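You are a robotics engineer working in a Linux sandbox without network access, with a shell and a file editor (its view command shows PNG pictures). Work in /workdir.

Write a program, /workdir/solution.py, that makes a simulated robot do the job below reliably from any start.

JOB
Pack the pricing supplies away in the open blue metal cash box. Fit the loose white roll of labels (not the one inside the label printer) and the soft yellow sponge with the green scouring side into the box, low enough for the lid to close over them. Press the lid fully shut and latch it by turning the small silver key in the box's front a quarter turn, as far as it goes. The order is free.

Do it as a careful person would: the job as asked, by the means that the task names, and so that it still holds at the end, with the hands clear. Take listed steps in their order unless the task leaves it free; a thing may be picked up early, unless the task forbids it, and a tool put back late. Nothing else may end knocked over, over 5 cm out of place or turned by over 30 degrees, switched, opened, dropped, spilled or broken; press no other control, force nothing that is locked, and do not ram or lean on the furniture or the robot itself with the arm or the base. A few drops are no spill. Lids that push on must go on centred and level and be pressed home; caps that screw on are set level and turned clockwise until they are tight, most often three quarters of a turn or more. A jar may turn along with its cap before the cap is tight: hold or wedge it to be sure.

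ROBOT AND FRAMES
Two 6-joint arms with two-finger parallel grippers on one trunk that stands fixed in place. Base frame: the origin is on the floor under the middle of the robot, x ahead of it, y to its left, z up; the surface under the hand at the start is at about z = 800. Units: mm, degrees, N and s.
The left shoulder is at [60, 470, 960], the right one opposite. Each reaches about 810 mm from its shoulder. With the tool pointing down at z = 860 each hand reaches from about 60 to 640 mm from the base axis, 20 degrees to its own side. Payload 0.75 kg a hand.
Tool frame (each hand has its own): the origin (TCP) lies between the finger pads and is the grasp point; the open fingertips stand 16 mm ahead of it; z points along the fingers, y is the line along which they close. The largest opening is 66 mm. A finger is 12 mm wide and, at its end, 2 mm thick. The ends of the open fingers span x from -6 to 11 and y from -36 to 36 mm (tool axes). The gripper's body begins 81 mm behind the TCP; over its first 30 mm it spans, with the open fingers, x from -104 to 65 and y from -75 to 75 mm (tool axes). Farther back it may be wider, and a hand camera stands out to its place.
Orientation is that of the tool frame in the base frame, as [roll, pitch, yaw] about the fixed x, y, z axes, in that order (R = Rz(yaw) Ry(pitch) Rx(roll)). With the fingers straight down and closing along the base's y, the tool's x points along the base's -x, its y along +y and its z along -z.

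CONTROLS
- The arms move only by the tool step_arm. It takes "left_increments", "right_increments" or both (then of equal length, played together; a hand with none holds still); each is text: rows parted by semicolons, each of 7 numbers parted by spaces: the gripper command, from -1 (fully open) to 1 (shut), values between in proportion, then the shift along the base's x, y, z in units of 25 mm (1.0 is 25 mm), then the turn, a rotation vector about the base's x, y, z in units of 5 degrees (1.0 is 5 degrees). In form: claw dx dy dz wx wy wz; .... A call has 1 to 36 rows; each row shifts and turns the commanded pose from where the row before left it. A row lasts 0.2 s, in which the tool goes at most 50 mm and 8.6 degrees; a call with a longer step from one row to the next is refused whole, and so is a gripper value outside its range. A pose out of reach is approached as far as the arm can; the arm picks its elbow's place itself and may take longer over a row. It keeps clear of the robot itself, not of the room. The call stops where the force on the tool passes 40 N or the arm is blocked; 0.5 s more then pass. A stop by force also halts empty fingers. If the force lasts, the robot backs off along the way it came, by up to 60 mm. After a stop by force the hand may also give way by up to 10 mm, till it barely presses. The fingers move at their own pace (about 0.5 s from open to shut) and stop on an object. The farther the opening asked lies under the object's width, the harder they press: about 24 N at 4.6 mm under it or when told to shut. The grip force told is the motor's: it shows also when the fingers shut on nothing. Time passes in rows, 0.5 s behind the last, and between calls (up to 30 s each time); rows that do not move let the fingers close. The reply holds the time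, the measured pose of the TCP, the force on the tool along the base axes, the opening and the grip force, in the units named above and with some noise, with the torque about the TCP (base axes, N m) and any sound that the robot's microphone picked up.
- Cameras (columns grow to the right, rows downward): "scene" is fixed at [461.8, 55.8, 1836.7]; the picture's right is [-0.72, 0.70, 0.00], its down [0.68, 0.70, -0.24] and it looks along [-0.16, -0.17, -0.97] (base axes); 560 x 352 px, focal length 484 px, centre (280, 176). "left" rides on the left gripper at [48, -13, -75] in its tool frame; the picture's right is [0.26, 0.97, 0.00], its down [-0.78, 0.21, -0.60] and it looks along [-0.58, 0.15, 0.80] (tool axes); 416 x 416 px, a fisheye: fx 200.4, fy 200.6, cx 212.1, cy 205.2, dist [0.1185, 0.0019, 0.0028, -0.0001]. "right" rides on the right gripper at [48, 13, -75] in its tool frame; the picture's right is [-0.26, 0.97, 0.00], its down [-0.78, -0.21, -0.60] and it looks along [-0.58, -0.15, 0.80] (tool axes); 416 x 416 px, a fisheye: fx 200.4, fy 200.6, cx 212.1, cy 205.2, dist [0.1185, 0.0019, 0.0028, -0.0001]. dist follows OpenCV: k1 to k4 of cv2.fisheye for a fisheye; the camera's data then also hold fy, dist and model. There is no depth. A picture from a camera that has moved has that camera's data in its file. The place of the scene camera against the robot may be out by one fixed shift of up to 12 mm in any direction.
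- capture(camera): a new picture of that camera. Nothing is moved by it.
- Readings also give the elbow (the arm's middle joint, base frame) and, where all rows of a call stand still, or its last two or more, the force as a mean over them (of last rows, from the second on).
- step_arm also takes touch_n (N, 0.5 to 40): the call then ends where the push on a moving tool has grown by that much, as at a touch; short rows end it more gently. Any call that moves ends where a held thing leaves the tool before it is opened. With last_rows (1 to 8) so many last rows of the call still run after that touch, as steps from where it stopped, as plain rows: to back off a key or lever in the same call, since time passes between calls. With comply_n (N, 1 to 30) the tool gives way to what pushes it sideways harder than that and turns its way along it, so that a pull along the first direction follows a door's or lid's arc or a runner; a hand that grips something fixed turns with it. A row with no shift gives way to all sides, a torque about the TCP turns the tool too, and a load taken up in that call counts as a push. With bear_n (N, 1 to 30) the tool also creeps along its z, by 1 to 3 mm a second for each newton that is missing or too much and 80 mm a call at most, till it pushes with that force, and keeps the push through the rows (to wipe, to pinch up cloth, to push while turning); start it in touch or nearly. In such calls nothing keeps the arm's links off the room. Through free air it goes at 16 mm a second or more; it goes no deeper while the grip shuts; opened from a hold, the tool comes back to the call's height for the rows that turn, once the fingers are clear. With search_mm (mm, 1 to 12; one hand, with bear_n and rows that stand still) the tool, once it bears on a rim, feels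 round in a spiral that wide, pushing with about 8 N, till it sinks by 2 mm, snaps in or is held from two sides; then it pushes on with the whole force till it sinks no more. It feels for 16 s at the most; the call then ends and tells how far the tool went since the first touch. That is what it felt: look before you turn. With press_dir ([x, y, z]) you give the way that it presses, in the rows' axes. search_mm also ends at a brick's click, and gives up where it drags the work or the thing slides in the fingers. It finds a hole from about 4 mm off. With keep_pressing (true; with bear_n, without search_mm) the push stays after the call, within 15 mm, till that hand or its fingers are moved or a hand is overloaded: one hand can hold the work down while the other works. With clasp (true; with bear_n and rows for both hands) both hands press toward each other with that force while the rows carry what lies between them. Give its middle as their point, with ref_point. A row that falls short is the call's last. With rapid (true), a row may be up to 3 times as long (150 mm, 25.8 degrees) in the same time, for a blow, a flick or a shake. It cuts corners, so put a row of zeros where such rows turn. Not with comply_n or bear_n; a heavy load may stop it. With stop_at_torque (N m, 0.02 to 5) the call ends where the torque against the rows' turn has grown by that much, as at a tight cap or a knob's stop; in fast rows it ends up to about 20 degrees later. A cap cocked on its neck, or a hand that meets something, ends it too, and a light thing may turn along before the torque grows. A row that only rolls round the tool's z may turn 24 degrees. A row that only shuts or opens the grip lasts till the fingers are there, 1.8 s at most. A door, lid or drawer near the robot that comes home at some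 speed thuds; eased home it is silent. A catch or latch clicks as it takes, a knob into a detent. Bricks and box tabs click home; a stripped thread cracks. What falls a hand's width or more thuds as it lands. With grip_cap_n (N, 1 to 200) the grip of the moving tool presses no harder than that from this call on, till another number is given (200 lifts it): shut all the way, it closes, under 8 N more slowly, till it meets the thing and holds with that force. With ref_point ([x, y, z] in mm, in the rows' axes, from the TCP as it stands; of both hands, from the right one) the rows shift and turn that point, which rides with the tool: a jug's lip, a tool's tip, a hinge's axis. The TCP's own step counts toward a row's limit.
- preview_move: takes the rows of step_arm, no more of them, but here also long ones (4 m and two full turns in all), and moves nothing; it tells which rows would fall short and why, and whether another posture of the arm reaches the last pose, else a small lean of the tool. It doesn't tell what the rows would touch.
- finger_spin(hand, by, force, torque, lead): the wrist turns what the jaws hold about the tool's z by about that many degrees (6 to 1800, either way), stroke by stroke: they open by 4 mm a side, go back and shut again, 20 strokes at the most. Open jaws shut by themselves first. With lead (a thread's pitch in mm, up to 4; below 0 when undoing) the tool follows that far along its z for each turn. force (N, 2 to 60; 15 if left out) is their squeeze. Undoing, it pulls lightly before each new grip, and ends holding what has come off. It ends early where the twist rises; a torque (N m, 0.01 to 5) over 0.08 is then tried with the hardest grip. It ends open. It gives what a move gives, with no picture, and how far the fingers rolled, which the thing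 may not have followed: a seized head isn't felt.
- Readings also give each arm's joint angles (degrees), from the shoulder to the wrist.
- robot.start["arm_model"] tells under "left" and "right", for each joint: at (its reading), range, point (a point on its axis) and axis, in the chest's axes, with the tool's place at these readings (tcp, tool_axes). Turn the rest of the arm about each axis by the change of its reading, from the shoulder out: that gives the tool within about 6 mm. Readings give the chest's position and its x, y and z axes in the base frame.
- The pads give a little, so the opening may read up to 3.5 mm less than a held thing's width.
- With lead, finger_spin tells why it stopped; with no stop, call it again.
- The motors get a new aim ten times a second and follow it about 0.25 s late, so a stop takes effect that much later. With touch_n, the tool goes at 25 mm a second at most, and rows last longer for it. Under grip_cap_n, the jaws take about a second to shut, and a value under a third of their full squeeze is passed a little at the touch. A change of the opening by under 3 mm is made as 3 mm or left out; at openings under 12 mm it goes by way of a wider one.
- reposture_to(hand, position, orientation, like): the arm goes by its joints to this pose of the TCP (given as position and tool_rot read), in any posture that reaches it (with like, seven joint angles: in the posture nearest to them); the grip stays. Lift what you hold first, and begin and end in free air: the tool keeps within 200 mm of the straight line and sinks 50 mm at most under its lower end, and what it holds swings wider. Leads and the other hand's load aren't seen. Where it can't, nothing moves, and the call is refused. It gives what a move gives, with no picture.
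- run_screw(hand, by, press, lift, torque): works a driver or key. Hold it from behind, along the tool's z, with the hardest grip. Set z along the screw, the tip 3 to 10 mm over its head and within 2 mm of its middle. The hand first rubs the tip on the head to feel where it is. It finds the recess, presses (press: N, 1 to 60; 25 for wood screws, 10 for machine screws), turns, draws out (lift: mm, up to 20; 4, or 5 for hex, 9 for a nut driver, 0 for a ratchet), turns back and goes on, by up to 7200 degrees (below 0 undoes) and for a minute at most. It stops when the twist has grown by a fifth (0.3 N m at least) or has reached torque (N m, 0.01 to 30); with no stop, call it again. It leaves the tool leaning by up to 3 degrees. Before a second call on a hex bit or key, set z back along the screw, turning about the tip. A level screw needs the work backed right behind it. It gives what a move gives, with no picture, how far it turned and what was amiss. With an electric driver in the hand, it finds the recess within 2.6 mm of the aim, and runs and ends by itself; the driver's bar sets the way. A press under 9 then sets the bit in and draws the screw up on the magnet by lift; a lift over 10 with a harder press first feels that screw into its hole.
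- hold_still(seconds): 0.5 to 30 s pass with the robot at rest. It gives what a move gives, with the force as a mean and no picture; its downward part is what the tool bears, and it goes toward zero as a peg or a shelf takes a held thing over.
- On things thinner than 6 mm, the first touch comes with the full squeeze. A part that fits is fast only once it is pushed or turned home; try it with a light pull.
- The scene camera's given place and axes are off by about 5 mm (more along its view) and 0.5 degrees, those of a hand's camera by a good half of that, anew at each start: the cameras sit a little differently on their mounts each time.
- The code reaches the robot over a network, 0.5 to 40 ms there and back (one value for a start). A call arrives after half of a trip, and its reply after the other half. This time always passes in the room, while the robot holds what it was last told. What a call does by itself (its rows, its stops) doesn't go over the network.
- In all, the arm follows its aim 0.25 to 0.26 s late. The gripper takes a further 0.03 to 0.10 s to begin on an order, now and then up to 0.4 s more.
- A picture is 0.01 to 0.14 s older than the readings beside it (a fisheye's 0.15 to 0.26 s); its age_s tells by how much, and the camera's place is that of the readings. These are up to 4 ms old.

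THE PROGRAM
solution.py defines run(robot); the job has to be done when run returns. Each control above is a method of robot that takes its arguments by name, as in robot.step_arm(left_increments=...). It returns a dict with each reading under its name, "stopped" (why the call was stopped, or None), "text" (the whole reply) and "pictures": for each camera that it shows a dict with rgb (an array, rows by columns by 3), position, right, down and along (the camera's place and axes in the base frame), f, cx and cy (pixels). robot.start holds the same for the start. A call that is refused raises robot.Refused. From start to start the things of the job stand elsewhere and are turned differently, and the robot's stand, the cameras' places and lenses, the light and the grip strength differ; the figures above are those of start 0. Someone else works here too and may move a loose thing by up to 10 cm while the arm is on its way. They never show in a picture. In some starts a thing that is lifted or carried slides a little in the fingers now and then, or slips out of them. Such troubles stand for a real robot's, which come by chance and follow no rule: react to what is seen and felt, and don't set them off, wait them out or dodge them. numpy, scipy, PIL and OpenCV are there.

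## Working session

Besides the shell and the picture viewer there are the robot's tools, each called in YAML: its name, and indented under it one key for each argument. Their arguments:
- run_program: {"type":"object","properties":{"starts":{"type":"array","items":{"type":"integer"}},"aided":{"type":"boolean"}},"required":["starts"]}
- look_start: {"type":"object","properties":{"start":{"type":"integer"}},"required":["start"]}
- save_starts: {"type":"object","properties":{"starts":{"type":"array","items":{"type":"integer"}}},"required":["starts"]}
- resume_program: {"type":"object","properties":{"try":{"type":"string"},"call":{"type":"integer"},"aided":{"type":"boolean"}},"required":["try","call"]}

Start 0 reads:
clock: 0.0
left_position: [276.1, 91.0, 1127.1]
left_tool_rot: [179.3, -0.3, -180.0]
left_force: [0.1, 1.2, -1.3]
left_ft_torque: [-0.1, -0.03, -0.01]
left_width: 66.0
left_grasp_force: 0.0
left_joint angles: [60.3, 19.9, 0.0, 49.6, 0.0, 111.2, 60.3]
left_elbow: [137.9, 332.9, 1221.9]
right_position: [302.9, -184.5, 1128.2]
right_tool_rot: [-179.6, -0.3, -179.9]
right_force: [-1.3, 0.5, -0.5]
right_ft_torque: [0.03, 0.06, -0.03]
right_width: 66.0
right_grasp_force: 0.1
right_joint angles: [49.6, 5.1, 0.0, 70.6, 0.0, 104.9, 49.5]
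right_elbow: [115.9, -405.1, 1254.1]
chest position: [0.0, 0.1, 960.0]
chest axes: [[1.0, 0.0, 0.0], [0.0, 1.0, 0.0], [0.0, 0.0, 1.0]]
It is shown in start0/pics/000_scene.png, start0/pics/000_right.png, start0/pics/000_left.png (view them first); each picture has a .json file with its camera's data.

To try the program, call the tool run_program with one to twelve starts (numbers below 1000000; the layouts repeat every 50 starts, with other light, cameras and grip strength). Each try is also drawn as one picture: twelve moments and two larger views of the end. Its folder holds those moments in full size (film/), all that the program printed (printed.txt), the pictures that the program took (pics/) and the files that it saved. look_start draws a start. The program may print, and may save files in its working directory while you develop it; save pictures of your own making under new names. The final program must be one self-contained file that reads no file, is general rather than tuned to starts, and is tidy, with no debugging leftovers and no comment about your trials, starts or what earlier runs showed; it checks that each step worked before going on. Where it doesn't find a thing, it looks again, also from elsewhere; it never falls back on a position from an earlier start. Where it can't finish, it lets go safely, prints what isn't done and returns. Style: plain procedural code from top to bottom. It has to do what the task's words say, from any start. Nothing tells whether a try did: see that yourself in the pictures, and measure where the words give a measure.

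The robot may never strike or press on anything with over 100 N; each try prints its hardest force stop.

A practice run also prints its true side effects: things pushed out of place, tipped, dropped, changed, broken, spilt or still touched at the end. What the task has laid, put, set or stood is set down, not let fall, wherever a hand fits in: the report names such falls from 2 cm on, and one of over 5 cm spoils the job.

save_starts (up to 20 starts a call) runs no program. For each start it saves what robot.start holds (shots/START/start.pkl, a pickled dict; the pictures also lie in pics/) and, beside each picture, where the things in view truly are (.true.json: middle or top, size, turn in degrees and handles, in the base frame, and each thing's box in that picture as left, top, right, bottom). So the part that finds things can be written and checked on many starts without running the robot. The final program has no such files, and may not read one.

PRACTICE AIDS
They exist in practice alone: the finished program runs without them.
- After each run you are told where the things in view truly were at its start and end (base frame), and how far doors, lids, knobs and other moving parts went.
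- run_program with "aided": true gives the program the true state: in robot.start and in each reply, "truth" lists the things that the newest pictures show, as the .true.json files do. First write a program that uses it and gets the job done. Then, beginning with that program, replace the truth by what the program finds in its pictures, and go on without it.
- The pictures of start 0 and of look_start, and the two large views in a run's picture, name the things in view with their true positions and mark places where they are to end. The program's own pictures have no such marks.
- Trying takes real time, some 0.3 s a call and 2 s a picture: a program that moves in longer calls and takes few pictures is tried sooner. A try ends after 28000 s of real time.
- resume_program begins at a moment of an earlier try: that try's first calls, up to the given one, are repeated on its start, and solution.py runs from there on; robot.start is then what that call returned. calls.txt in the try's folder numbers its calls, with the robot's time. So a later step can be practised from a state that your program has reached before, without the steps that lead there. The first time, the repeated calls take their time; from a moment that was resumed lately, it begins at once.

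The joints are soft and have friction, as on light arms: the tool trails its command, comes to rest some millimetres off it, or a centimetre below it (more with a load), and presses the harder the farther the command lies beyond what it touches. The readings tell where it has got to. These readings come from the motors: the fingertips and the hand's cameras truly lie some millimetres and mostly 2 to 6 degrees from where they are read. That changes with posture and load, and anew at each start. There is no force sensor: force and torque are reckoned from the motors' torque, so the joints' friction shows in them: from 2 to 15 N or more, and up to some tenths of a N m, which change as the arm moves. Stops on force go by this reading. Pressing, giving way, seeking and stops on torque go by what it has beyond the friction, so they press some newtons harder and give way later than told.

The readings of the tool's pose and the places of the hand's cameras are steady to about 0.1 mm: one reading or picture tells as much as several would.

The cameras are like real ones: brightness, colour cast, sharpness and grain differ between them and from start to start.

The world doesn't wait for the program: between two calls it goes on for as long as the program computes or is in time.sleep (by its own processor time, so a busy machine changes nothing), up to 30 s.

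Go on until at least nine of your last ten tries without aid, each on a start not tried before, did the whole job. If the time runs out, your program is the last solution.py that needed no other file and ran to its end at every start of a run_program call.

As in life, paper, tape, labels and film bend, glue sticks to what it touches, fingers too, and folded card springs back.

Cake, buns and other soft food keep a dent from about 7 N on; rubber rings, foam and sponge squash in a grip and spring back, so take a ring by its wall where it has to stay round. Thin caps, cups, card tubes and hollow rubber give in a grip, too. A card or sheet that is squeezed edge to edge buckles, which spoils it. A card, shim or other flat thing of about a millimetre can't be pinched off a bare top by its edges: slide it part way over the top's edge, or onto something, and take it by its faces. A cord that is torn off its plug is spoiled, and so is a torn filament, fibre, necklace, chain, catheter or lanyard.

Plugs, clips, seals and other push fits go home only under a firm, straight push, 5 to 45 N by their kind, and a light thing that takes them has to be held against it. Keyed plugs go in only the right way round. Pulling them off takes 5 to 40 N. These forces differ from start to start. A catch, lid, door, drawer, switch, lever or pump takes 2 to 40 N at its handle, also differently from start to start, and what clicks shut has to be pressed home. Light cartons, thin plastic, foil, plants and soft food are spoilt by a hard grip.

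```bash
cd /workdir; ls -laR . | head -50; cat start0/pics/*.json; nproc; python3 -c "import cv2, scipy, numpy; print(cv2.__version__, scipy.__version__, numpy.__version__)"; pip list 2>/dev/null
```

```text
.:
total 16
drwxr-xr-x  4 agent agent 4096 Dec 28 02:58 .
drwxr-xr-x 22 root  root  4096 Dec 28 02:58 ..
drwxr-xr-x  2 agent agent 4096 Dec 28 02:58 pics
drwxr-xr-x  3 agent agent 4096 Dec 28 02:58 start0

./pics:
total 8
drwxr-xr-x 2 agent agent 4096 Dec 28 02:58 .
drwxr-xr-x 4 agent agent 4096 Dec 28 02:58 ..

./start0:
total 12
drwxr-xr-x 3 agent agent 4096 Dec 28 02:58 .
drwxr-xr-x 4 agent agent 4096 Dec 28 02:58 ..
drwxr-xr-x 2 agent agent 4096 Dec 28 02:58 pics

./start0/pics:
total 840
drwxr-xr-x 2 agent agent   4096 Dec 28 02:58 .
drwxr-xr-x 3 agent agent   4096 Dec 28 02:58 ..
-rw-r--r-- 1 agent agent    269 Jan  1  1970 000_left.json
-rw-r--r-- 1 agent agent 245093 Jan  1  1970 000_left.png
-rw-r--r-- 1 agent agent    275 Jan  1  1970 000_right.json
-rw-r--r-- 1 agent agent 278582 Jan  1  1970 000_right.png
-rw-r--r-- 1 agent agent    195 Jan  1  1970 000_scene.json
-rw-r--r-- 1 agent agent 309642 Jan  1  1970 000_scene.png
{"position": [228.1, 77.9, 1201.8], "right": [-0.2554, 0.9667, 0.0126], "down": [0.7786, 0.198, 0.5954], "along": [0.5731, 0.162, -0.8033], "f": 200.4, "cx": 212.1, "cy": 205.2, "fy": 200.6, "dist": [0.1185, 0.0019, 0.0028, -0.0001], "model": "fisheye", "age_s": 0.221}{"position": [254.9, -171.1, 1203.6], "right": [0.2549, 0.9669, -0.0082], "down": [0.7788, -0.2004, 0.5944], "along": [0.5731, -0.1579, -0.8041], "f": 200.4, "cx": 212.1, "cy": 205.2, "fy": 200.6, "dist": [0.1185, 0.0019, 0.0028, -0.0001], "model": "fisheye", "age_s": 0.203}{"position": [461.8, 55.8, 1836.7], "right": [-0.7153, 0.6988, 0.0], "down": [0.6792, 0.6952, -0.2353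], "along": [-0.1644, -0.1683, -0.9719], "f": 483.6, "cx": 280.0, "cy": 176.0, "age_s": 0.042}2
4.12.0 1.16.1 2.3.5
```

View /workdir/start0/pics/000_scene.png

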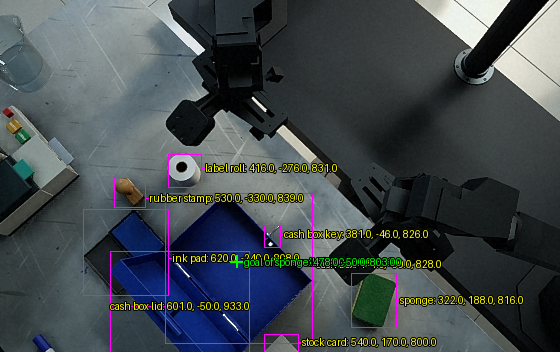

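View /workdir/start0/pics/000_left.png

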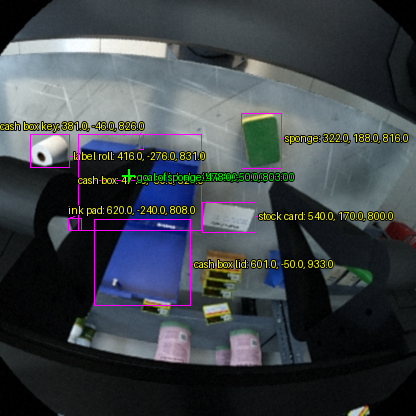

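View /workdir/start0/pics/000_right.png

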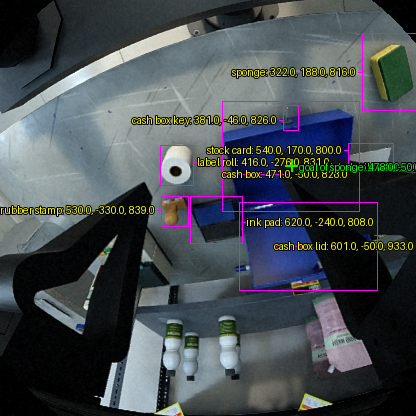

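save_starts:
  starts: [0,1,2,3,4,5,6,7,8,9,10,11,12,13,14,15,16,17,18,19]

```text
shots/0: start.pkl, pics/000_scene.true.json, pics/000_right.true.json, pics/000_left.true.json
shots/1: start.pkl, pics/000_scene.true.json, pics/000_right.true.json, pics/000_left.true.json
shots/2: start.pkl, pics/000_scene.true.json, pics/000_right.true.json, pics/000_left.true.json
shots/3: start.pkl, pics/000_scene.true.json, pics/000_right.true.json, pics/000_left.true.json
shots/4: start.pkl, pics/000_scene.true.json, pics/000_right.true.json, pics/000_left.true.json
shots/5: start.pkl, pics/000_scene.true.json, pics/000_right.true.json, pics/000_left.true.json
shots/6: start.pkl, pics/000_scene.true.json, pics/000_right.true.json, pics/000_left.true.json
shots/7: start.pkl, pics/000_scene.true.json, pics/000_right.true.json, pics/000_left.true.json
shots/8: start.pkl, pics/000_scene.true.json, pics/000_right.true.json, pics/000_left.true.json
shots/9: start.pkl, pics/000_scene.true.json, pics/000_right.true.json, pics/000_left.true.json
shots/10: start.pkl, pics/000_scene.true.json, pics/000_right.true.json, pics/000_left.true.json
shots/11: start.pkl, pics/000_scene.true.json, pics/000_right.true.json, pics/000_left.true.json
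shots/12: start.pkl, pics/000_scene.true.json, pics/000_right.true.json, pics/000_left.true.json
shots/13: start.pkl, pics/000_scene.true.json, pics/000_right.true.json, pics/000_left.true.json
shots/14: start.pkl, pics/000_scene.true.json, pics/000_right.true.json, pics/000_left.true.json
shots/15: start.pkl, pics/000_scene.true.json, pics/000_right.true.json, pics/000_left.true.json
shots/16: start.pkl, pics/000_scene.true.json, pics/000_right.true.json, pics/000_left.true.json
shots/17: start.pkl, pics/000_scene.true.json, pics/000_right.true.json, pics/000_left.true.json
shots/18: start.pkl, pics/000_scene.true.json, pics/000_right.true.json, pics/000_left.true.json
shots/19: start.pkl, pics/000_scene.true.json, pics/000_right.true.json, pics/000_left.true.json
```

```bash
cd /workdir; ls -R shots/0; cat shots/0/pics/000_scene.true.json; echo; python3 -c "
import pickle
d=pickle.load(open('shots/0/start.pkl','rb'))
for k,v in d.items():
    if k=='pictures':
        for c,p in v.items(): print(c,{a:(b if a!='rgb' else b.shape) for a,b in p.items()})
    else: print(k,repr(v))
"
```

```text
shots/0:
pics
start.pkl

shots/0/pics:
000_left.json
000_left.png
000_left.true.json
000_right.json
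000_right.png
000_right.true.json
000_scene.json
000_scene.png
000_scene.true.json
{"time_s": 0.0, "things": [{"name": "label roll", "centre": [416.0, -276.0, 831.0], "size": [58.0, 58.0, 62.0], "yaw": -35.0, "tilt": 0, "foot_top_z": [800.0, 862.0], "box": [168, 154, 201, 187]}, {"name": "cash box", "top": [478.0, -50.0, 803.0], "size": [238.0, 140.0], "yaw": -90.0}, {"name": "sponge", "centre": [322.0, 188.0, 816.0], "corners": [[375.0, 179.0, 803.0], [350.0, 234.0, 803.0], [269.0, 197.0, 817.0], [294.0, 142.0, 803.0]], "top_z": 832.0, "box": [351, 273, 396, 327]}, {"name": "cash box lid", "centre": [601.0, -50.0, 933.0], "handles": [[608.0, -50.0, 1021.0]], "moves": "turns", "axis": [0.0, 1.0, 0.0], "pivot": [556.0, -50.0, 853.0], "now": 105.0, "shut_open": [0.0, 105.0], "box": [110, 251, 249, 352]}, {"name": "cash box key", "centre": [381.0, -46.0, 826.0], "handles": [[363.0, -50.0, 827.0]], "moves": "turns", "axis": [1.0, 0.0, 0.0], "pivot": [386.0, -50.0, 827.0], "now": -0.0, "shut_open": [0.0, 90.0], "box": [264, 225, 280, 247]}, {"name": "cash box", "centre": [471.0, -50.0, 828.0], "size": [250.0, 177.0, 57.0], "yaw": -90.0, "tilt": 0, "foot_top_z": [800.0, 856.0], "box": [165, 193, 312, 343]}, {"name": "rubber stamp", "centre": [530.0, -330.0, 839.0], "size": [62.0, 32.0, 78.0], "yaw": -90.0, "tilt": 0, "foot_top_z": [800.0, 878.0], "handles": [[530.0, -330.0, 861.0]], "box": [114, 177, 145, 207]}, {"name": "stock card", "centre": [540.0, 170.0, 800.0], "size": [127.0, 76.0, 1.0], "yaw": -90.0, "tilt": 0, "foot_top_z": [800.0, 801.0], "box": [264, 334, 298, 352]}, {"name": "ink pad", "centre": [620.0, -240.0, 808.0], "size": [110.0, 144.0, 16.0], "yaw": -90.0, "tilt": 0, "foot_top_z": [800.0, 816.0], "box": [83, 209, 168, 295]}]}
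stopped None
text 'clock: 0.0\nleft_position: [276.1, 91.0, 1127.1]\nleft_tool_rot: [179.3, -0.3, -180.0]\nleft_force: [0.1, 1.2, -1.3]\nleft_ft_torque: [-0.1, -0.03, -0.01]\nleft_width: 66.0\nleft_grasp_force: 0.0\nleft_joint angles: [60.3, 19.9, 0.0, 49.6, 0.0, 111.2, 60.3]\nleft_elbow: [137.9, 332.9, 1221.9]\nright_position: [302.9, -184.5, 1128.2]\nright_tool_rot: [-179.6, -0.3, -179.9]\nright_force: [-1.3, 0.5, -0.5]\nright_ft_torque: [0.03, 0.06, -0.03]\nright_width: 66.0\nright_grasp_force: 0.1\nright_joint angles: [49.6, 5.1, 0.0, 70.6, 0.0, 104.9, 49.5]\nright_elbow: [115.9, -405.1, 1254.1]\nchest position: [0.0, 0.1, 960.0]\nchest axes: [[1.0, 0.0, 0.0], [0.0, 1.0, 0.0], [0.0, 0.0, 1.0]]'
clock 0.0
left_position [276.1, 91.0, 1127.1]
left_tool_rot [179.3, -0.3, -180.0]
left_force [0.1, 1.2, -1.3]
left_ft_torque [-0.1, -0.03, -0.01]
left_width 66.0
left_grasp_force 0.0
left_joint angles [60.3, 19.9, 0.0, 49.6, 0.0, 111.2, 60.3]
left_elbow [137.9, 332.9, 1221.9]
right_position [302.9, -184.5, 1128.2]
right_tool_rot [-179.6, -0.3, -179.9]
right_force [-1.3, 0.5, -0.5]
right_ft_torque [0.03, 0.06, -0.03]
right_width 66.0
right_grasp_force 0.1
right_joint angles [49.6, 5.1, 0.0, 70.6, 0.0, 104.9, 49.5]
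right_elbow [115.9, -405.1, 1254.1]
chest position [0.0, 0.1, 960.0]
chest axes [[1.0, 0.0, 0.0], [0.0, 1.0, 0.0], [0.0, 0.0, 1.0]]
scene {'position': array([ 461.8,   55.8, 1836.7]), 'right': array([-0.7153,  0.6988,  0.    ]), 'down': array([ 0.6792,  0.6952, -0.2353]), 'along': array([-0.1644, -0.1683, -0.9719]), 'f': 483.6, 'cx': 280.0, 'cy': 176.0, 'age_s': 0.042, 'rgb': (352, 560, 3)}
right {'position': array([ 254.9, -171.1, 1203.6]), 'right': array([ 0.2549,  0.9669, -0.0082]), 'down': array([ 0.7788, -0.2004,  0.5944]), 'along': array([ 0.5731, -0.1579, -0.8041]), 'f': 200.4, 'cx': 212.1, 'cy': 205.2, 'fy': 200.6, 'dist': array([ 1.185e-01,  1.900e-03,  2.800e-03, -1.000e-04]), 'model': 'fisheye', 'age_s': 0.203, 'rgb': (416, 416, 3)}
left {'position': array([ 228.1,   77.9, 1201.8]), 'right': array([-0.2554,  0.9667,  0.0126]), 'down': array([0.7786, 0.198 , 0.5954]), 'along': array([ 0.5731,  0.162 , -0.8033]), 'f': 200.4, 'cx': 212.1, 'cy': 205.2, 'fy': 200.6, 'dist': array([ 1.185e-01,  1.900e-03,  2.800e-03, -1.000e-04]), 'model': 'fisheye', 'age_s': 0.221, 'rgb': (416, 416, 3)}
arm_model {'left': {'at': [60.34, 19.88, 0.0, 49.62, -0.02, 111.24, 60.28], 'range': [[-175.0, 175.0], [-104.0, 70.0], [0.0, 0.0], [2.0, 178.0], [-175.0, 175.0], [-105.0, 126.0], [-175.0, 175.0]], 'point': [[60.0, 470.0, -48.1], [60.0, 470.0, 0.0], [60.0, 470.0, 0.0], [138.2, 332.7, 261.9], [230.9, 169.9, 331.9], [277.3, 88.5, 366.9], [276.6, 89.7, 262.2]], 'axis': [[0.0, 0.0, -1.0], [0.8689, 0.4949, 0.0], [0.0, 0.0, 0.0], [0.8689, 0.4949, 0.0], [-0.4636, 0.8139, -0.3502], [0.8689, 0.495, 0.0003], [0.0062, -0.0114, 0.9999]], 'slides': [False, False, False, False, False, False, False], 'tcp': [276.1, 90.8, 167.2], 'tool_axes': [[-1.0, 0.0001, 0.0054], [0.0002, 0.9999, 0.0114], [-0.0054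, 0.0114, -0.9999]]}, 'right': {'at': [49.64, 5.09, 0.0, 70.55, -0.01, 104.93, 49.52], 'range': [[-175.0, 175.0], [-104.0, 70.0], [0.0, 0.0], [2.0, 178.0], [-175.0, 175.0], [-105.0, 126.0], [-175.0, 175.0]], 'point': [[60.0, -470.0, -48.0], [60.0, -470.0, 0.0], [60.0, -470.0, 0.0], [115.7, -404.5, 293.5], [241.1, -256.9, 343.1], [303.8, -183.0, 367.9], [303.2, -183.9, 263.2]], 'axis': [[0.0, 0.0, 1.0], [-0.762, 0.6475, 0.0], [0.0, 0.0, 0.0], [-0.762, 0.6475, 0.0], [0.6273, 0.7382, 0.248], [-0.762, 0.6476, -0.0002], [-0.0063, -0.0078, -1.0]], 'slides': [False, False, False, False, False, False, False], 'tcp': [302.7, -184.6, 168.2], 'tool_axes': [[-1.0, -0.0012, 0.0055], [-0.0013, 1.0, -0.0078], [-0.0055, -0.0078, -1.0]]}}
```

save_starts:
  starts: [20,21,22,23,24,25,26,27,28,29]

```text
shots/20: start.pkl, pics/000_scene.true.json, pics/000_right.true.json, pics/000_left.true.json
shots/21: start.pkl, pics/000_scene.true.json, pics/000_right.true.json, pics/000_left.true.json
shots/22: start.pkl, pics/000_scene.true.json, pics/000_right.true.json, pics/000_left.true.json
shots/23: start.pkl, pics/000_scene.true.json, pics/000_right.true.json, pics/000_left.true.json
shots/24: start.pkl, pics/000_scene.true.json, pics/000_right.true.json, pics/000_left.true.json
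shots/25: start.pkl, pics/000_scene.true.json, pics/000_right.true.json, pics/000_left.true.json
shots/26: start.pkl, pics/000_scene.true.json, pics/000_right.true.json, pics/000_left.true.json
shots/27: start.pkl, pics/000_scene.true.json, pics/000_right.true.json, pics/000_left.true.json
shots/28: start.pkl, pics/000_scene.true.json, pics/000_right.true.json, pics/000_left.true.json
shots/29: start.pkl, pics/000_scene.true.json, pics/000_right.true.json, pics/000_left.true.json
```

```bash
cd /workdir; mkdir -p dev; cat > dev/summ.py <<'E'
import json,pickle,sys,glob,os
for s in sorted(int(x) for x in os.listdir('shots')):
    T={}
    for c in ('scene','left','right'):
        for t in json.load(open(f'shots/{s}/pics/000_{c}.true.json'))['things']:
            n=t['name']+('_top' if 'top' in t else '')
            T[n]=t
    d=pickle.load(open(f'shots/{s}/start.pkl','rb'))
    print('==',s,'L',d['left_position'],'R',d['right_position'],'cam',d['pictures']['scene']['position'],d['pictures']['scene']['along'],d['pictures']['scene']['f'], d['chest position'])
    for n,t in T.items():
        print('   ',n,{k:v for k,v in t.items() if k not in('name','box','moves','shut_open')})
E
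python3 dev/summ.py | head -150
```

```text
== 0 L [276.1, 91.0, 1127.1] R [302.9, -184.5, 1128.2] cam [ 461.8   55.8 1836.7] [-0.1644 -0.1683 -0.9719] 483.6 [0.0, 0.1, 960.0]
    label roll {'centre': [416.0, -276.0, 831.0], 'size': [58.0, 58.0, 62.0], 'yaw': -35.0, 'tilt': 0, 'foot_top_z': [800.0, 862.0]}
    cash box_top {'top': [478.0, -50.0, 803.0], 'size': [238.0, 140.0], 'yaw': -90.0}
    sponge {'centre': [322.0, 188.0, 816.0], 'corners': [[375.0, 179.0, 803.0], [350.0, 234.0, 803.0], [269.0, 197.0, 817.0], [294.0, 142.0, 803.0]], 'top_z': 832.0}
    cash box lid {'centre': [601.0, -50.0, 933.0], 'handles': [[608.0, -50.0, 1021.0]], 'axis': [0.0, 1.0, 0.0], 'pivot': [556.0, -50.0, 853.0], 'now': 105.0}
    cash box key {'centre': [381.0, -46.0, 826.0], 'handles': [[363.0, -50.0, 827.0]], 'axis': [1.0, 0.0, 0.0], 'pivot': [386.0, -50.0, 827.0], 'now': -0.0}
    cash box {'centre': [471.0, -50.0, 828.0], 'size': [250.0, 177.0, 57.0], 'yaw': -90.0, 'tilt': 0, 'foot_top_z': [800.0, 856.0]}
    rubber stamp {'centre': [530.0, -330.0, 839.0], 'size': [62.0, 32.0, 78.0], 'yaw': -90.0, 'tilt': 0, 'foot_top_z': [800.0, 878.0], 'handles': [[530.0, -330.0, 861.0]]}
    stock card {'centre': [540.0, 170.0, 800.0], 'size': [127.0, 76.0, 1.0], 'yaw': -90.0, 'tilt': 0, 'foot_top_z': [800.0, 801.0]}
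    ink pad {'centre': [620.0, -240.0, 808.0], 'size': [110.0, 144.0, 16.0], 'yaw': -90.0, 'tilt': 0, 'foot_top_z': [800.0, 816.0]}
== 1 L [262.9, 123.8, 1127.3] R [270.3, -105.1, 1127.1] cam [ 440.1  -91.7 1840.9] [-0.1328  0.1059 -0.9855] 452.8 [0.1, 0.1, 960.0]
    label roll {'centre': [454.0, -204.0, 831.0], 'size': [58.0, 58.0, 62.0], 'yaw': -111.0, 'tilt': 0, 'foot_top_z': [800.0, 862.0]}
    cash box_top {'top': [478.0, 0.0, 803.0], 'size': [238.0, 140.0], 'yaw': -90.0}
    sponge {'centre': [396.0, 205.0, 816.0], 'corners': [[447.0, 222.0, 803.0], [400.0, 259.0, 803.0], [345.0, 188.0, 817.0], [392.0, 151.0, 803.0]], 'top_z': 832.0}
    cash box lid {'centre': [601.0, 0.0, 933.0], 'handles': [[608.0, 0.0, 1021.0]], 'axis': [0.0, 1.0, 0.0], 'pivot': [556.0, 0.0, 853.0], 'now': 105.0}
    cash box key {'centre': [381.0, 4.0, 826.0], 'handles': [[363.0, 0.0, 827.0]], 'axis': [1.0, 0.0, 0.0], 'pivot': [386.0, 0.0, 827.0], 'now': -0.0}
    cash box {'centre': [471.0, 0.0, 828.0], 'size': [250.0, 177.0, 57.0], 'yaw': -90.0, 'tilt': 0, 'foot_top_z': [800.0, 856.0]}
    rubber stamp {'centre': [530.0, -280.0, 839.0], 'size': [62.0, 32.0, 78.0], 'yaw': -90.0, 'tilt': 0, 'foot_top_z': [800.0, 878.0], 'handles': [[530.0, -280.0, 861.0]]}
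    stock card {'centre': [540.0, 220.0, 800.0], 'size': [127.0, 76.0, 1.0], 'yaw': -90.0, 'tilt': 0, 'foot_top_z': [800.0, 801.0]}
== 2 L [284.2, 62.1, 1126.8] R [307.2, -284.8, 1128.5] cam [ 555.3 -299.9 1825.7] [-0.2797  0.1776 -0.9435] 446.7 [0.2, 0.2, 959.9]
    label roll {'centre': [285.0, -427.0, 831.0], 'size': [58.0, 58.0, 62.0], 'yaw': -98.0, 'tilt': 0, 'foot_top_z': [800.0, 862.0]}
    cash box_top {'top': [498.0, -91.0, 803.0], 'size': [238.0, 140.0], 'yaw': -86.0}
    sponge {'centre': [311.0, 179.0, 816.0], 'corners': [[359.0, 203.0, 803.0], [308.0, 233.0, 803.0], [263.0, 155.0, 829.0], [315.0, 125.0, 803.0]], 'top_z': 832.0}
    cash box lid {'centre': [621.0, -82.0, 933.0], 'handles': [[628.0, -81.0, 1021.0]], 'axis': [-0.07, 1.0, 0.0], 'pivot': [576.0, -85.0, 853.0], 'now': 105.0}
    cash box key {'centre': [401.0, -93.0, 826.0], 'handles': [[383.0, -99.0, 827.0]], 'axis': [1.0, 0.07, 0.0], 'pivot': [406.0, -97.0, 827.0], 'now': -0.0}
    rubber stamp {'centre': [530.0, -380.0, 839.0], 'size': [62.0, 32.0, 78.0], 'yaw': -90.0, 'tilt': 0, 'foot_top_z': [800.0, 878.0], 'handles': [[530.0, -380.0, 861.0]]}
    cash box {'centre': [490.0, -91.0, 828.0], 'size': [250.0, 177.0, 57.0], 'yaw': -86.0, 'tilt': 0, 'foot_top_z': [800.0, 856.0]}
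    stock card {'centre': [540.0, 120.0, 800.0], 'size': [127.0, 76.0, 1.0], 'yaw': -90.0, 'tilt': 0, 'foot_top_z': [800.0, 801.0]}
    ink pad {'centre': [620.0, -290.0, 808.0], 'size': [110.0, 144.0, 16.0], 'yaw': -90.0, 'tilt': 0, 'foot_top_z': [800.0, 816.0]}
== 3 L [267.4, 112.5, 1127.3] R [265.0, -116.9, 1127.0] cam [ 520.1  146.9 1839.9] [-0.2322 -0.2748 -0.9331] 448.5 [-0.2, -0.0, 960.0]
    label roll {'centre': [446.0, -361.0, 831.0], 'size': [58.0, 58.0, 62.0], 'yaw': 164.0, 'tilt': 0, 'foot_top_z': [800.0, 862.0]}
    cash box_top {'top': [478.0, 0.0, 803.0], 'size': [238.0, 140.0], 'yaw': -90.0}
    sponge {'centre': [263.0, 238.0, 816.0], 'corners': [[314.0, 222.0, 803.0], [298.0, 279.0, 803.0], [212.0, 254.0, 817.0], [228.0, 197.0, 803.0]], 'top_z': 832.0}
    cash box lid {'centre': [601.0, 0.0, 933.0], 'handles': [[608.0, 0.0, 1021.0]], 'axis': [0.0, 1.0, 0.0], 'pivot': [556.0, 0.0, 853.0], 'now': 105.0}
    cash box key {'centre': [381.0, 4.0, 826.0], 'handles': [[363.0, 0.0, 827.0]], 'axis': [1.0, 0.0, 0.0], 'pivot': [386.0, 0.0, 827.0], 'now': -0.0}
    cash box {'centre': [471.0, 0.0, 828.0], 'size': [250.0, 177.0, 57.0], 'yaw': -90.0, 'tilt': 0, 'foot_top_z': [800.0, 856.0]}
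    rubber stamp {'centre': [530.0, -280.0, 839.0], 'size': [62.0, 32.0, 78.0], 'yaw': -90.0, 'tilt': 0, 'foot_top_z': [800.0, 878.0], 'handles': [[530.0, -280.0, 861.0]]}
    stock card {'centre': [540.0, 220.0, 800.0], 'size': [127.0, 76.0, 1.0], 'yaw': -90.0, 'tilt': 0, 'foot_top_z': [800.0, 801.0]}
== 4 L [288.3, 44.5, 1126.6] R [312.1, -168.0, 1128.0] cam [ -79.7  -42.4 2161.6] [ 0.3519  0.0258 -0.9357] 472.6 [-0.0, 0.1, 960.1]
    label roll {'centre': [315.0, -258.0, 831.0], 'size': [58.0, 58.0, 62.0], 'yaw': -150.0, 'tilt': 0, 'foot_top_z': [800.0, 862.0]}
    cash box_top {'top': [478.0, -100.0, 803.0], 'size': [238.0, 140.0], 'yaw': -90.0}
    sponge {'centre': [472.0, 244.0, 816.0], 'corners': [[526.0, 242.0, 803.0], [453.0, 294.0, 803.0], [418.0, 245.0, 803.0], [491.0, 194.0, 817.0]], 'top_z': 832.0}
    cash box lid {'centre': [601.0, -100.0, 933.0], 'handles': [[608.0, -100.0, 1021.0]], 'axis': [0.0, 1.0, 0.0], 'pivot': [556.0, -100.0, 853.0], 'now': 105.0}
    cash box key {'centre': [381.0, -96.0, 826.0], 'handles': [[363.0, -100.0, 827.0]], 'axis': [1.0, 0.0, 0.0], 'pivot': [386.0, -100.0, 827.0], 'now': -0.0}
    cash box {'centre': [470.0, -100.0, 828.0], 'size': [250.0, 177.0, 57.0], 'yaw': -90.0, 'tilt': 0, 'foot_top_z': [800.0, 856.0]}
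    stock card {'centre': [540.0, 120.0, 800.0], 'size': [127.0, 76.0, 1.0], 'yaw': -90.0, 'tilt': 0, 'foot_top_z': [800.0, 801.0]}
    rubber stamp {'centre': [530.0, -380.0, 839.0], 'size': [62.0, 32.0, 78.0], 'yaw': -90.0, 'tilt': 0, 'foot_top_z': [800.0, 878.0], 'handles': [[530.0, -380.0, 861.0]]}
== 5 L [258.9, 130.3, 1127.5] R [276.3, -88.3, 1126.3] cam [ 320.2   85.1 1899.8] [ 0.0354 -0.1009 -0.9943] 406.3 [0.1, -0.0, 960.0]
    label roll {'centre': [265.0, -284.0, 831.0], 'size': [58.0, 58.0, 62.0], 'yaw': 159.0, 'tilt': 0, 'foot_top_z': [800.0, 862.0]}
    cash box_top {'top': [478.0, 0.0, 803.0], 'size': [238.0, 140.0], 'yaw': -90.0}
    sponge {'centre': [423.0, 337.0, 816.0], 'corners': [[467.0, 306.0, 829.0], [469.0, 366.0, 817.0], [379.0, 368.0, 803.0], [378.0, 308.0, 817.0]], 'top_z': 832.0}
    cash box lid {'centre': [601.0, 0.0, 933.0], 'handles': [[608.0, 0.0, 1021.0]], 'axis': [0.0, 1.0, 0.0], 'pivot': [556.0, 0.0, 853.0], 'now': 105.0}
    cash box key {'centre': [381.0, 4.0, 826.0], 'handles': [[363.0, 0.0, 827.0]], 'axis': [1.0, 0.0, 0.0], 'pivot': [386.0, 0.0, 827.0], 'now': -0.0}
    cash box {'centre': [471.0, 0.0, 828.0], 'size': [250.0, 177.0, 57.0], 'yaw': -90.0, 'tilt': 0, 'foot_top_z': [800.0, 856.0]}
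    stock card {'centre': [540.0, 220.0, 800.0], 'size': [127.0, 76.0, 1.0], 'yaw': -90.0, 'tilt': 0, 'foot_top_z': [800.0, 801.0]}
    rubber stamp {'centre': [530.0, -280.0, 839.0], 'size': [62.0, 32.0, 78.0], 'yaw': -90.0, 'tilt': 0, 'foot_top_z': [800.0, 878.0], 'handles': [[530.0, -280.0, 861.0]]}
== 6 L [284.6, 58.0, 1126.6] R [297.0, -193.2, 1128.0] cam [ 444.7   15.7 1879. ] [-0.0652 -0.131  -0.9892] 375.3 [-0.1, 0.1, 959.9]
    label roll {'centre': [416.0, -423.0, 831.0], 'size': [58.0, 58.0, 62.0], 'yaw': -10.0, 'tilt': 0, 'foot_top_z': [800.0, 862.0]}
    cash box_top {'top': [478.0, -50.0, 803.0], 'size': [238.0, 140.0], 'yaw': -90.0}
    sponge {'centre': [383.0, 215.0, 816.0], 'corners': [[436.0, 222.0, 803.0], [356.0, 262.0, 817.0], [330.0, 208.0, 803.0], [410.0, 169.0, 803.0]], 'top_z': 832.0}
    cash box lid {'centre': [601.0, -50.0, 933.0], 'handles': [[608.0, -50.0, 1021.0]], 'axis': [0.0, 1.0, 0.0], 'pivot': [556.0, -50.0, 853.0], 'now': 105.0}
    cash box key {'centre': [381.0, -46.0, 826.0], 'handles': [[363.0, -50.0, 827.0]], 'axis': [1.0, 0.0, 0.0], 'pivot': [386.0, -50.0, 827.0], 'now': -0.0}
    cash box {'centre': [471.0, -50.0, 828.0], 'size': [250.0, 177.0, 57.0], 'yaw': -90.0, 'tilt': 0, 'foot_top_z': [800.0, 856.0]}
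    rubber stamp {'centre': [530.0, -330.0, 839.0], 'size': [62.0, 32.0, 78.0], 'yaw': -90.0, 'tilt': 0, 'foot_top_z': [800.0, 878.0], 'handles': [[530.0, -330.0, 861.0]]}
    stock card {'centre': [540.0, 170.0, 800.0], 'size': [127.0, 76.0, 1.0], 'yaw': -90.0, 'tilt': 0, 'foot_top_z': [800.0, 801.0]}
    ink pad {'centre': [620.0, -240.0, 808.0], 'size': [110.0, 144.0, 16.0], 'yaw': -90.0, 'tilt': 0, 'foot_top_z': [800.0, 816.0]}
== 7 L [260.2, 128.7, 1127.6] R [279.8, -77.5, 1127.6] cam [ 299.1  173.1 1864.9] [ 0.0806 -0.122  -0.9892] 431.6 [-0.0, -0.2, 960.0]
    label roll {'centre': [394.0, -129.0, 831.0], 'size': [58.0, 58.0, 62.0], 'yaw': -174.0, 'tilt': 0, 'foot_top_z': [800.0, 862.0]}
    cash box_top {'top': [528.0, 50.0, 803.0], 'size': [238.0, 140.0], 'yaw': -90.0}
    sponge {'centre': [506.0, 380.0, 816.0], 'corners': [[558.0, 393.0, 817.0], [513.0, 433.0, 803.0], [454.0, 366.0, 803.0], [499.0, 327.0, 803.0]], 'top_z': 832.0}
    cash box lid {'centre': [651.0, 50.0, 933.0], 'handles': [[658.0, 50.0, 1021.0]], 'axis': [0.0, 1.0, 0.0], 'pivot': [606.0, 50.0, 853.0], 'now': 105.0}
    cash box key {'centre': [431.0, 54.0, 826.0], 'handles': [[413.0, 50.0, 827.0]], 'axis': [1.0, 0.0, 0.0], 'pivot': [436.0, 50.0, 827.0], 'now': -0.0}
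    cash box {'centre': [521.0, 50.0, 828.0], 'size': [250.0, 177.0, 57.0], 'yaw': -90.0, 'tilt': 0, 'foot_top_z': [800.0, 856.0]}
== 8 L [271.7, 103.2, 1127.5] R [263.8, -120.8, 1127.4] cam [ 236.4  -10.6 1910.5] [ 0.1188 -0.0233 -0.9926] 344.9 [0.0, 0.2, 960.0]
    label roll {'centre': [372.0, -304.0, 831.0], 'size': [58.0, 58.0, 62.0], 'yaw': 126.0, 'tilt': 0, 'foot_top_z': [800.0, 862.0]}
    cash box_top {'top': [478.0, 0.0, 803.0], 'size': [238.0, 140.0], 'yaw': -90.0}
    sponge {'centre': [480.0, 340.0, 816.0], 'corners': [[532.0, 355.0, 829.0], [486.0, 393.0, 803.0], [428.0, 325.0, 803.0], [474.0, 286.0, 817.0]], 'top_z': 832.0}
    cash box lid {'centre': [601.0, 0.0, 933.0], 'handles': [[608.0, 0.0, 1021.0]], 'axis': [0.0, 1.0, 0.0], 'pivot': [556.0, 0.0, 853.0], 'now': 105.0}
    cash box key {'centre': [381.0, 4.0, 826.0], 'handles': [[363.0, 0.0, 827.0]], 'axis': [1.0, 0.0, 0.0], 'pivot': [386.0, 0.0, 827.0], 'now': -0.0}
    cash box {'centre': [471.0, 0.0, 828.0], 'size': [250.0, 177.0, 57.0], 'yaw': -90.0, 'tilt': 0, 'foot_top_z': [800.0, 856.0]}
    stock card {'centre': [540.0, 220.0, 800.0], 'size': [127.0, 76.0, 1.0], 'yaw': -90.0, 'tilt': 0, 'foot_top_z': [800.0, 801.0]}
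    rubber stamp {'centre': [530.0, -280.0, 839.0], 'size': [62.0, 32.0, 78.0], 'yaw': -90.0, 'tilt': 0, 'foot_top_z': [800.0, 878.0], 'handles': [[530.0, -280.0, 861.0]]}
== 9 L [262.2, 125.5, 1127.6] R [309.3, -173.3, 1155.8] cam [ 510.8  155.7 1814.1] [-0.2323 -0.2672 -0.9352] 411.0 [0.1, 0.2, 960.0]
    label roll {'centre': [365.0, -287.0, 831.0], 'size': [58.0, 58.0, 62.0], 'yaw': 55.0, 'tilt': 0, 'foot_top_z': [800.0, 862.0]}
    cash box_top {'top': [478.0, 0.0, 803.0], 'size': [238.0, 140.0], 'yaw': -90.0}
    sponge {'centre': [341.0, 252.0, 816.0], 'corners': [[384.0, 285.0, 803.0], [327.0, 304.0, 817.0], [298.0, 219.0, 829.0], [355.0, 200.0, 803.0]], 'top_z': 832.0}
    cash box lid {'centre': [601.0, 0.0, 933.0], 'handles': [[608.0, 0.0, 1021.0]], 'axis': [0.0, 1.0, 0.0], 'pivot': [556.0, 0.0, 853.0], 'now': 105.0}
    cash box key {'centre': [381.0, 4.0, 826.0], 'handles': [[363.0, 0.0, 827.0]], 'axis': [1.0, 0.0, 0.0], 'pivot': [386.0, 0.0, 827.0], 'now': -0.0}
    cash box {'centre': [471.0, 0.0, 828.0], 'size': [250.0, 177.0, 57.0], 'yaw': -90.0, 'tilt': 0, 'foot_top_z': [800.0, 856.0]}
    rubber stamp {'centre': [530.0, -280.0, 839.0], 'size': [62.0, 32.0, 78.0], 'yaw': -90.0, 'tilt': 0, 'foot_top_z': [800.0, 878.0], 'handles': [[530.0, -280.0, 861.0]]}
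    stock card {'centre': [540.0, 220.0, 800.0], 'size': [127.0, 76.0, 1.0], 'yaw': -90.0, 'tilt': 0, 'foot_top_z': [800.0, 801.0]}
== 10 L [270.5, 105.4, 1126.8] R [263.6, -120.6, 1127.9] cam [ 532.8 -144.6 1833.2] [-0.2676  0.0923 -0.9591] 416.0 [0.0, -0.1, 960.0]
    label roll {'centre': [410.0, -290.0, 831.0], 'size': [58.0, 58.0, 62.0], 'yaw': -36.0, 'tilt': 0, 'foot_top_z': [800.0, 862.0]}
    cash box_top {'top': [478.0, 0.0, 803.0], 'size': [238.0, 140.0], 'yaw': -90.0}
    sponge {'centre': [266.0, 290.0, 816.0], 'corners': [[320.0, 292.0, 803.0], [285.0, 341.0, 803.0], [212.0, 288.0, 817.0], [248.0, 239.0, 803.0]], 'top_z': 832.0}
    cash box lid {'centre': [601.0, 0.0, 933.0], 'handles': [[608.0, 0.0, 1021.0]], 'axis': [0.0, 1.0, 0.0], 'pivot': [556.0, 0.0, 853.0], 'now': 105.0}
    cash box key {'centre': [381.0, 4.0, 826.0], 'handles': [[363.0, 0.0, 827.0]], 'axis': [1.0, 0.0, 0.0], 'pivot': [386.0, 0.0, 827.0], 'now': -0.0}
    cash box {'centre': [471.0, 0.0, 828.0], 'size': [250.0, 177.0, 57.0], 'yaw': -90.0, 'tilt': 0, 'foot_top_z': [800.0, 856.0]}
    rubber stamp {'centre': [530.0, -280.0, 839.0], 'size': [62.0, 32.0, 78.0], 'yaw': -90.0, 'tilt': 0, 'foot_top_z': [800.0, 878.0], 'handles': [[530.0, -280.0, 861.0]]}
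    stock card {'centre': [540.0, 220.0, 800.0], 'size': [127.0, 76.0, 1.0], 'yaw': -90.0, 'tilt': 0, 'foot_top_z': [800.0, 801.0]}
== 11 L [258.4, 132.4, 1127.9] R [276.8, -85.8, 1126.8] cam [ 132.7   61.7 1928.9] [ 0.2363 -0.0505 -0.9704] 354.6 [0.0, -0.1, 960.2]
    label roll {'centre': [452.0, -330.0, 831.0], 'size': [58.0, 58.0, 62.0], 'yaw': 103.0, 'tilt': 0, 'foot_top_z': [800.0, 862.0]}
    cash box_top {'top': [478.0, 0.0, 803.0], 'size': [238.0, 140.0], 'yaw': -90.0}
    sponge {'centre': [479.0, 376.0, 816.0], 'corners': [[529.0, 356.0, 803.0], [478.0, 430.0, 803.0], [429.0, 396.0, 803.0], [479.0, 322.0, 817.0]], 'top_z': 832.0}
    cash box lid {'centre': [601.0, 0.0, 933.0], 'handles': [[608.0, 0.0, 1021.0]], 'axis': [0.0, 1.0, 0.0], 'pivot': [556.0, 0.0, 853.0], 'now': 105.0}
    cash box key {'centre': [381.0, 4.0, 826.0], 'handles': [[363.0, 0.0, 827.0]], 'axis': [1.0, 0.0, 0.0], 'pivot': [386.0, 0.0, 827.0], 'now': -0.0}
    cash box {'centre': [471.0, 0.0, 828.0], 'size': [250.0, 177.0, 57.0], 'yaw': -90.0, 'tilt': 0, 'foot_top_z': [800.0, 856.0]}
    rubber stamp {'centre': [530.0, -280.0, 839.0], 'size': [62.0, 32.0, 78.0], 'yaw': -90.0, 'tilt': 0, 'foot_top_z': [800.0, 878.0], 'handles': [[530.0, -280.0, 861.0]]}
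    stock card {'centre': [540.0, 220.0, 800.0], 'size': [127.0, 76.0, 1.0], 'yaw': -90.0, 'tilt': 0, 'foot_top_z': [800.0, 801.0]}
== 12 L [276.1, 89.5, 1127.5] R [270.2, -105.4, 1127.1] cam [ 575.5  158.  1867.9] [-0.2857 -0.2317 -0.9299] 473.3 [-0.0, -0.1, 960.0]
    label roll {'centre': [447.0, -331.0, 831.0], 'size': [58.0, 58.0, 62.0], 'yaw': 79.0, 'tilt': 0, 'foot_top_z': [800.0, 862.0]}
    cash box_top {'top': [478.0, 0.0, 803.0], 'size': [238.0, 140.0], 'yaw': -90.0}
    sponge {'centre': [311.0, 338.0, 816.0], 'corners': [[343.0, 295.0, 803.0], [339.0, 384.0, 803.0], [279.0, 381.0, 803.0], [283.0, 292.0, 829.0]], 'top_z': 832.0}
    cash box lid {'centre': [601.0, 0.0, 933.0], 'handles': [[608.0, 0.0, 1021.0]], 'axis': [0.0, 1.0, 0.0], 'pivot': [556.0, 0.0, 853.0], 'now': 105.0}
    cash box key {'centre': [381.0, 4.0, 826.0], 'handles': [[363.0, 0.0, 827.0]], 'axis': [1.0, 0.0, 0.0], 'pivot': [386.0, 0.0, 827.0], 'now': -0.0}
    cash box {'centre': [471.0, 0.0, 828.0], 'size': [250.0, 177.0, 57.0], 'yaw': -90.0, 'tilt': 0, 'foot_top_z': [800.0, 856.0]}
    rubber stamp {'centre': [530.0, -280.0, 839.0], 'size': [62.0, 32.0, 78.0], 'yaw': -90.0, 'tilt': 0, 'foot_top_z': [800.0, 878.0], 'handles': [[530.0, -280.0, 861.0]]}
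    stock card {'centre': [540.0, 220.0, 800.0], 'size': [127.0, 76.0, 1.0], 'yaw': -90.0, 'tilt': 0, 'foot_top_z': [800.0, 801.0]}
== 13 L [262.2, 126.1, 1127.5] R [269.0, -108.8, 1126.7] cam [ 548.3   83.8 2215. ] [-0.177  -0.1261 -0.9761] 483.6 [-0.0, 0.2, 959.9]
    label roll {'centre': [456.0, -337.0, 831.0], 'size': [58.0, 58.0, 62.0], 'yaw': -128.0, 'tilt': 0, 'foot_top_z': [800.0, 862.0]}
    cash box_top {'top': [478.0, 0.0, 803.0], 'size': [238.0, 140.0], 'yaw': -90.0}
    sponge {'centre': [263.0, 256.0, 816.0], 'corners': [[309.0, 228.0, 829.0], [306.0, 288.0, 803.0], [217.0, 284.0, 803.0], [220.0, 224.0, 803.0]], 'top_z': 832.0}
    cash box lid {'centre': [601.0, 0.0, 933.0], 'handles': [[608.0, 0.0, 1021.0]], 'axis': [0.0, 1.0, 0.0], 'pivot': [556.0, 0.0, 853.0], 'now': 105.0}
    cash box key {'centre': [381.0, 4.0, 826.0], 'handles': [[363.0, 0.0, 827.0]], 'axis': [1.0, 0.0, 0.0], 'pivot': [386.0, 0.0, 827.0], 'now': -0.0}
    cash box {'centre': [471.0, 0.0, 828.0], 'size': [250.0, 177.0, 57.0], 'yaw': -90.0, 'tilt': 0, 'foot_top_z': [800.0, 856.0]}
    rubber stamp {'centre': [530.0, -280.0, 839.0], 'size': [62.0, 32.0, 78.0], 'yaw': -90.0, 'tilt': 0, 'foot_top_z': [800.0, 878.0], 'handles': [[530.0, -280.0, 861.0]]}
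    stock card {'centre': [540.0, 220.0, 800.0], 'size': [127.0, 76.0, 1.0], 'yaw': -90.0, 'tilt': 0, 'foot_top_z': [800.0, 801.0]}
== 14 L [264.4, 119.7, 1127.4] R [278.0, -84.6, 1127.4] cam [ 490.5  111.8 1888.2] [-0.1569 -0.1308 -0.9789] 457.7 [-0.1, 0.1, 959.9]
    label roll {'centre': [336.0, -340.0, 831.0], 'size': [58.0, 58.0, 62.0], 'yaw': 15.0, 'tilt': 0, 'foot_top_z': [800.0, 862.0]}
    cash box_top {'top': [478.0, 0.0, 803.0], 'size': [238.0, 140.0], 'yaw': -90.0}
    sponge {'centre': [398.0, 361.0, 816.0], 'corners': [[449.0, 378.0, 817.0], [363.0, 402.0, 829.0], [347.0, 344.0, 803.0], [433.0, 320.0, 803.0]], 'top_z': 832.0}
    cash box lid {'centre': [601.0, 0.0, 933.0], 'handles': [[608.0, 0.0, 1021.0]], 'axis': [0.0, 1.0, 0.0], 'pivot': [556.0, 0.0, 853.0], 'now': 105.0}
    cash box key {'centre': [381.0, 4.0, 826.0], 'handles': [[363.0, 0.0, 827.0]], 'axis': [1.0, 0.0, 0.0], 'pivot': [386.0, 0.0, 827.0], 'now': -0.0}
    cash box {'centre': [471.0, 0.0, 828.0], 'size': [250.0, 177.0, 57.0], 'yaw': -90.0, 'tilt': 0, 'foot_top_z': [800.0, 856.0]}
    rubber stamp {'centre': [530.0, -280.0, 839.0], 'size': [62.0, 32.0, 78.0], 'yaw': -90.0, 'tilt': 0, 'foot_top_z': [800.0, 878.0], 'handles': [[530.0, -280.0, 861.0]]}
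    stock card {'centre': [540.0, 220.0, 800.0], 'size': [127.0, 76.0, 1.0], 'yaw': -90.0, 'tilt': 0, 'foot_top_z': [800.0, 801.0]}
== 15 L [272.0, 101.0, 1127.5] R [275.2, -91.8, 1127.3] cam [ 515.6 -107.4 1848.6] [-0.2595  0.0635 -0.9637] 360.8 [0.0, -0.0, 960.0]
    label roll {'centre': [254.0, -214.0, 831.0], 'size': [58.0, 58.0, 62.0], 'yaw': -118.0, 'tilt': 0, 'foot_top_z': [800.0, 862.0]}
    cash box_top {'top': [478.0, 0.0, 803.0], 'size': [238.0, 140.0], 'yaw': -90.0}
    sponge {'centre': [344.0, 336.0, 816.0], 'corners': [[398.0, 332.0, 803.0], [368.0, 384.0, 817.0], [290.0, 340.0, 829.0], [320.0, 288.0, 803.0]], 'top_z': 832.0}
    cash box lid {'centre': [601.0, 0.0, 933.0], 'handles': [[608.0, 0.0, 1021.0]], 'axis': [0.0, 1.0, 0.0], 'pivot': [556.0, 0.0, 853.0], 'now': 105.0}
    cash box key {'centre': [381.0, 4.0, 826.0], 'handles': [[363.0, 0.0, 827.0]], 'axis': [1.0, 0.0, 0.0], 'pivot': [386.0, 0.0, 827.0], 'now': -0.0}
    cash box {'centre': [471.0, 0.0, 828.0], 'size': [250.0, 177.0, 57.0], 'yaw': -90.0, 'tilt': 0, 'foot_top_z': [800.0, 856.0]}
    rubber stamp {'centre': [530.0, -280.0, 839.0], 'size': [62.0, 32.0, 78.0], 'yaw': -90.0, 'tilt': 0, 'foot_top_z': [800.0, 878.0], 'handles': [[530.0, -280.0, 861.0]]}
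    stock card {'centre': [540.0, 220.0, 800.0], 'size': [127.0, 76.0, 1.0], 'yaw': -90.0, 'tilt': 0, 'foot_top_z': [800.0, 801.0]}
== 16 L [280.1, 217.2, 1128.4] R [279.5, -80.3, 1127.1] cam [ 424.5   23.2 1867. ] [-8.510e-02 -4.000e-04 -9.964e-01] 294.0 [-0.0, -0.1, 960.1]
    label roll {'centre': [348.0, -234.0, 831.0], 'size': [58.0, 58.0, 62.0], 'yaw': -113.0, 'tilt': 0, 'foot_top_z': [800.0, 862.0]}
    cash box_top {'top': [526.0, 104.0, 803.0], 'size': [238.0, 140.0], 'yaw': -90.0}
    sponge {'centre': [278.0, 273.0, 816.0], 'corners': [[329.0, 292.0, 803.0], [280.0, 327.0, 803.0], [227.0, 254.0, 829.0], [276.0, 219.0, 803.0]], 'top_z': 832.0}
    cash box lid {'centre': [649.0, 105.0, 933.0], 'handles': [[656.0, 105.0, 1021.0]], 'axis': [-0.01, 1.0, 0.0], 'pivot': [604.0, 104.0, 853.0], 'now': 105.0}Traceback (most recent call last):
  File "/workdir/dev/summ.py", line 11, in <module>
    print('   ',n,{k:v for k,v in t.items() if k not in('name','box','moves','shut_open')})
    ~~~~~^^^^^^^^^^^^^^^^^^^^^^^^^^^^^^^^^^^^^^^^^^^^^^^^^^^^^^^^^^^^^^^^^^^^^^^^^^^^^^^^^^
BrokenPipeError: [Errno 32] Broken pipe
```

```bash
cd /workdir; cat > dev/mont.py <<'E'
import cv2,numpy as np,pickle
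for c in ('scene','left','right'):
  for b in range(0,30,12):
    ims=[]
    for s in range(b,min(b+12,30)):
        d=pickle.load(open(f'shots/{s}/start.pkl','rb'))
        im=d['pictures'][c]['rgb'][:,:,::-1].copy()
        cv2.putText(im,str(s),(5,20),0,0.7,(0,255,255),2)
        ims.append(im)
    n=3 if c=='scene' else 4
    while len(ims)%n: ims.append(ims[0]*0)
    cv2.imwrite(f'dev/m_{c}_{b}.png',np.vstack([np.hstack(ims[i:i+n]) for i in range(0,len(ims),n)]))
E
python3 dev/mont.py
```

```text
(no output)
```

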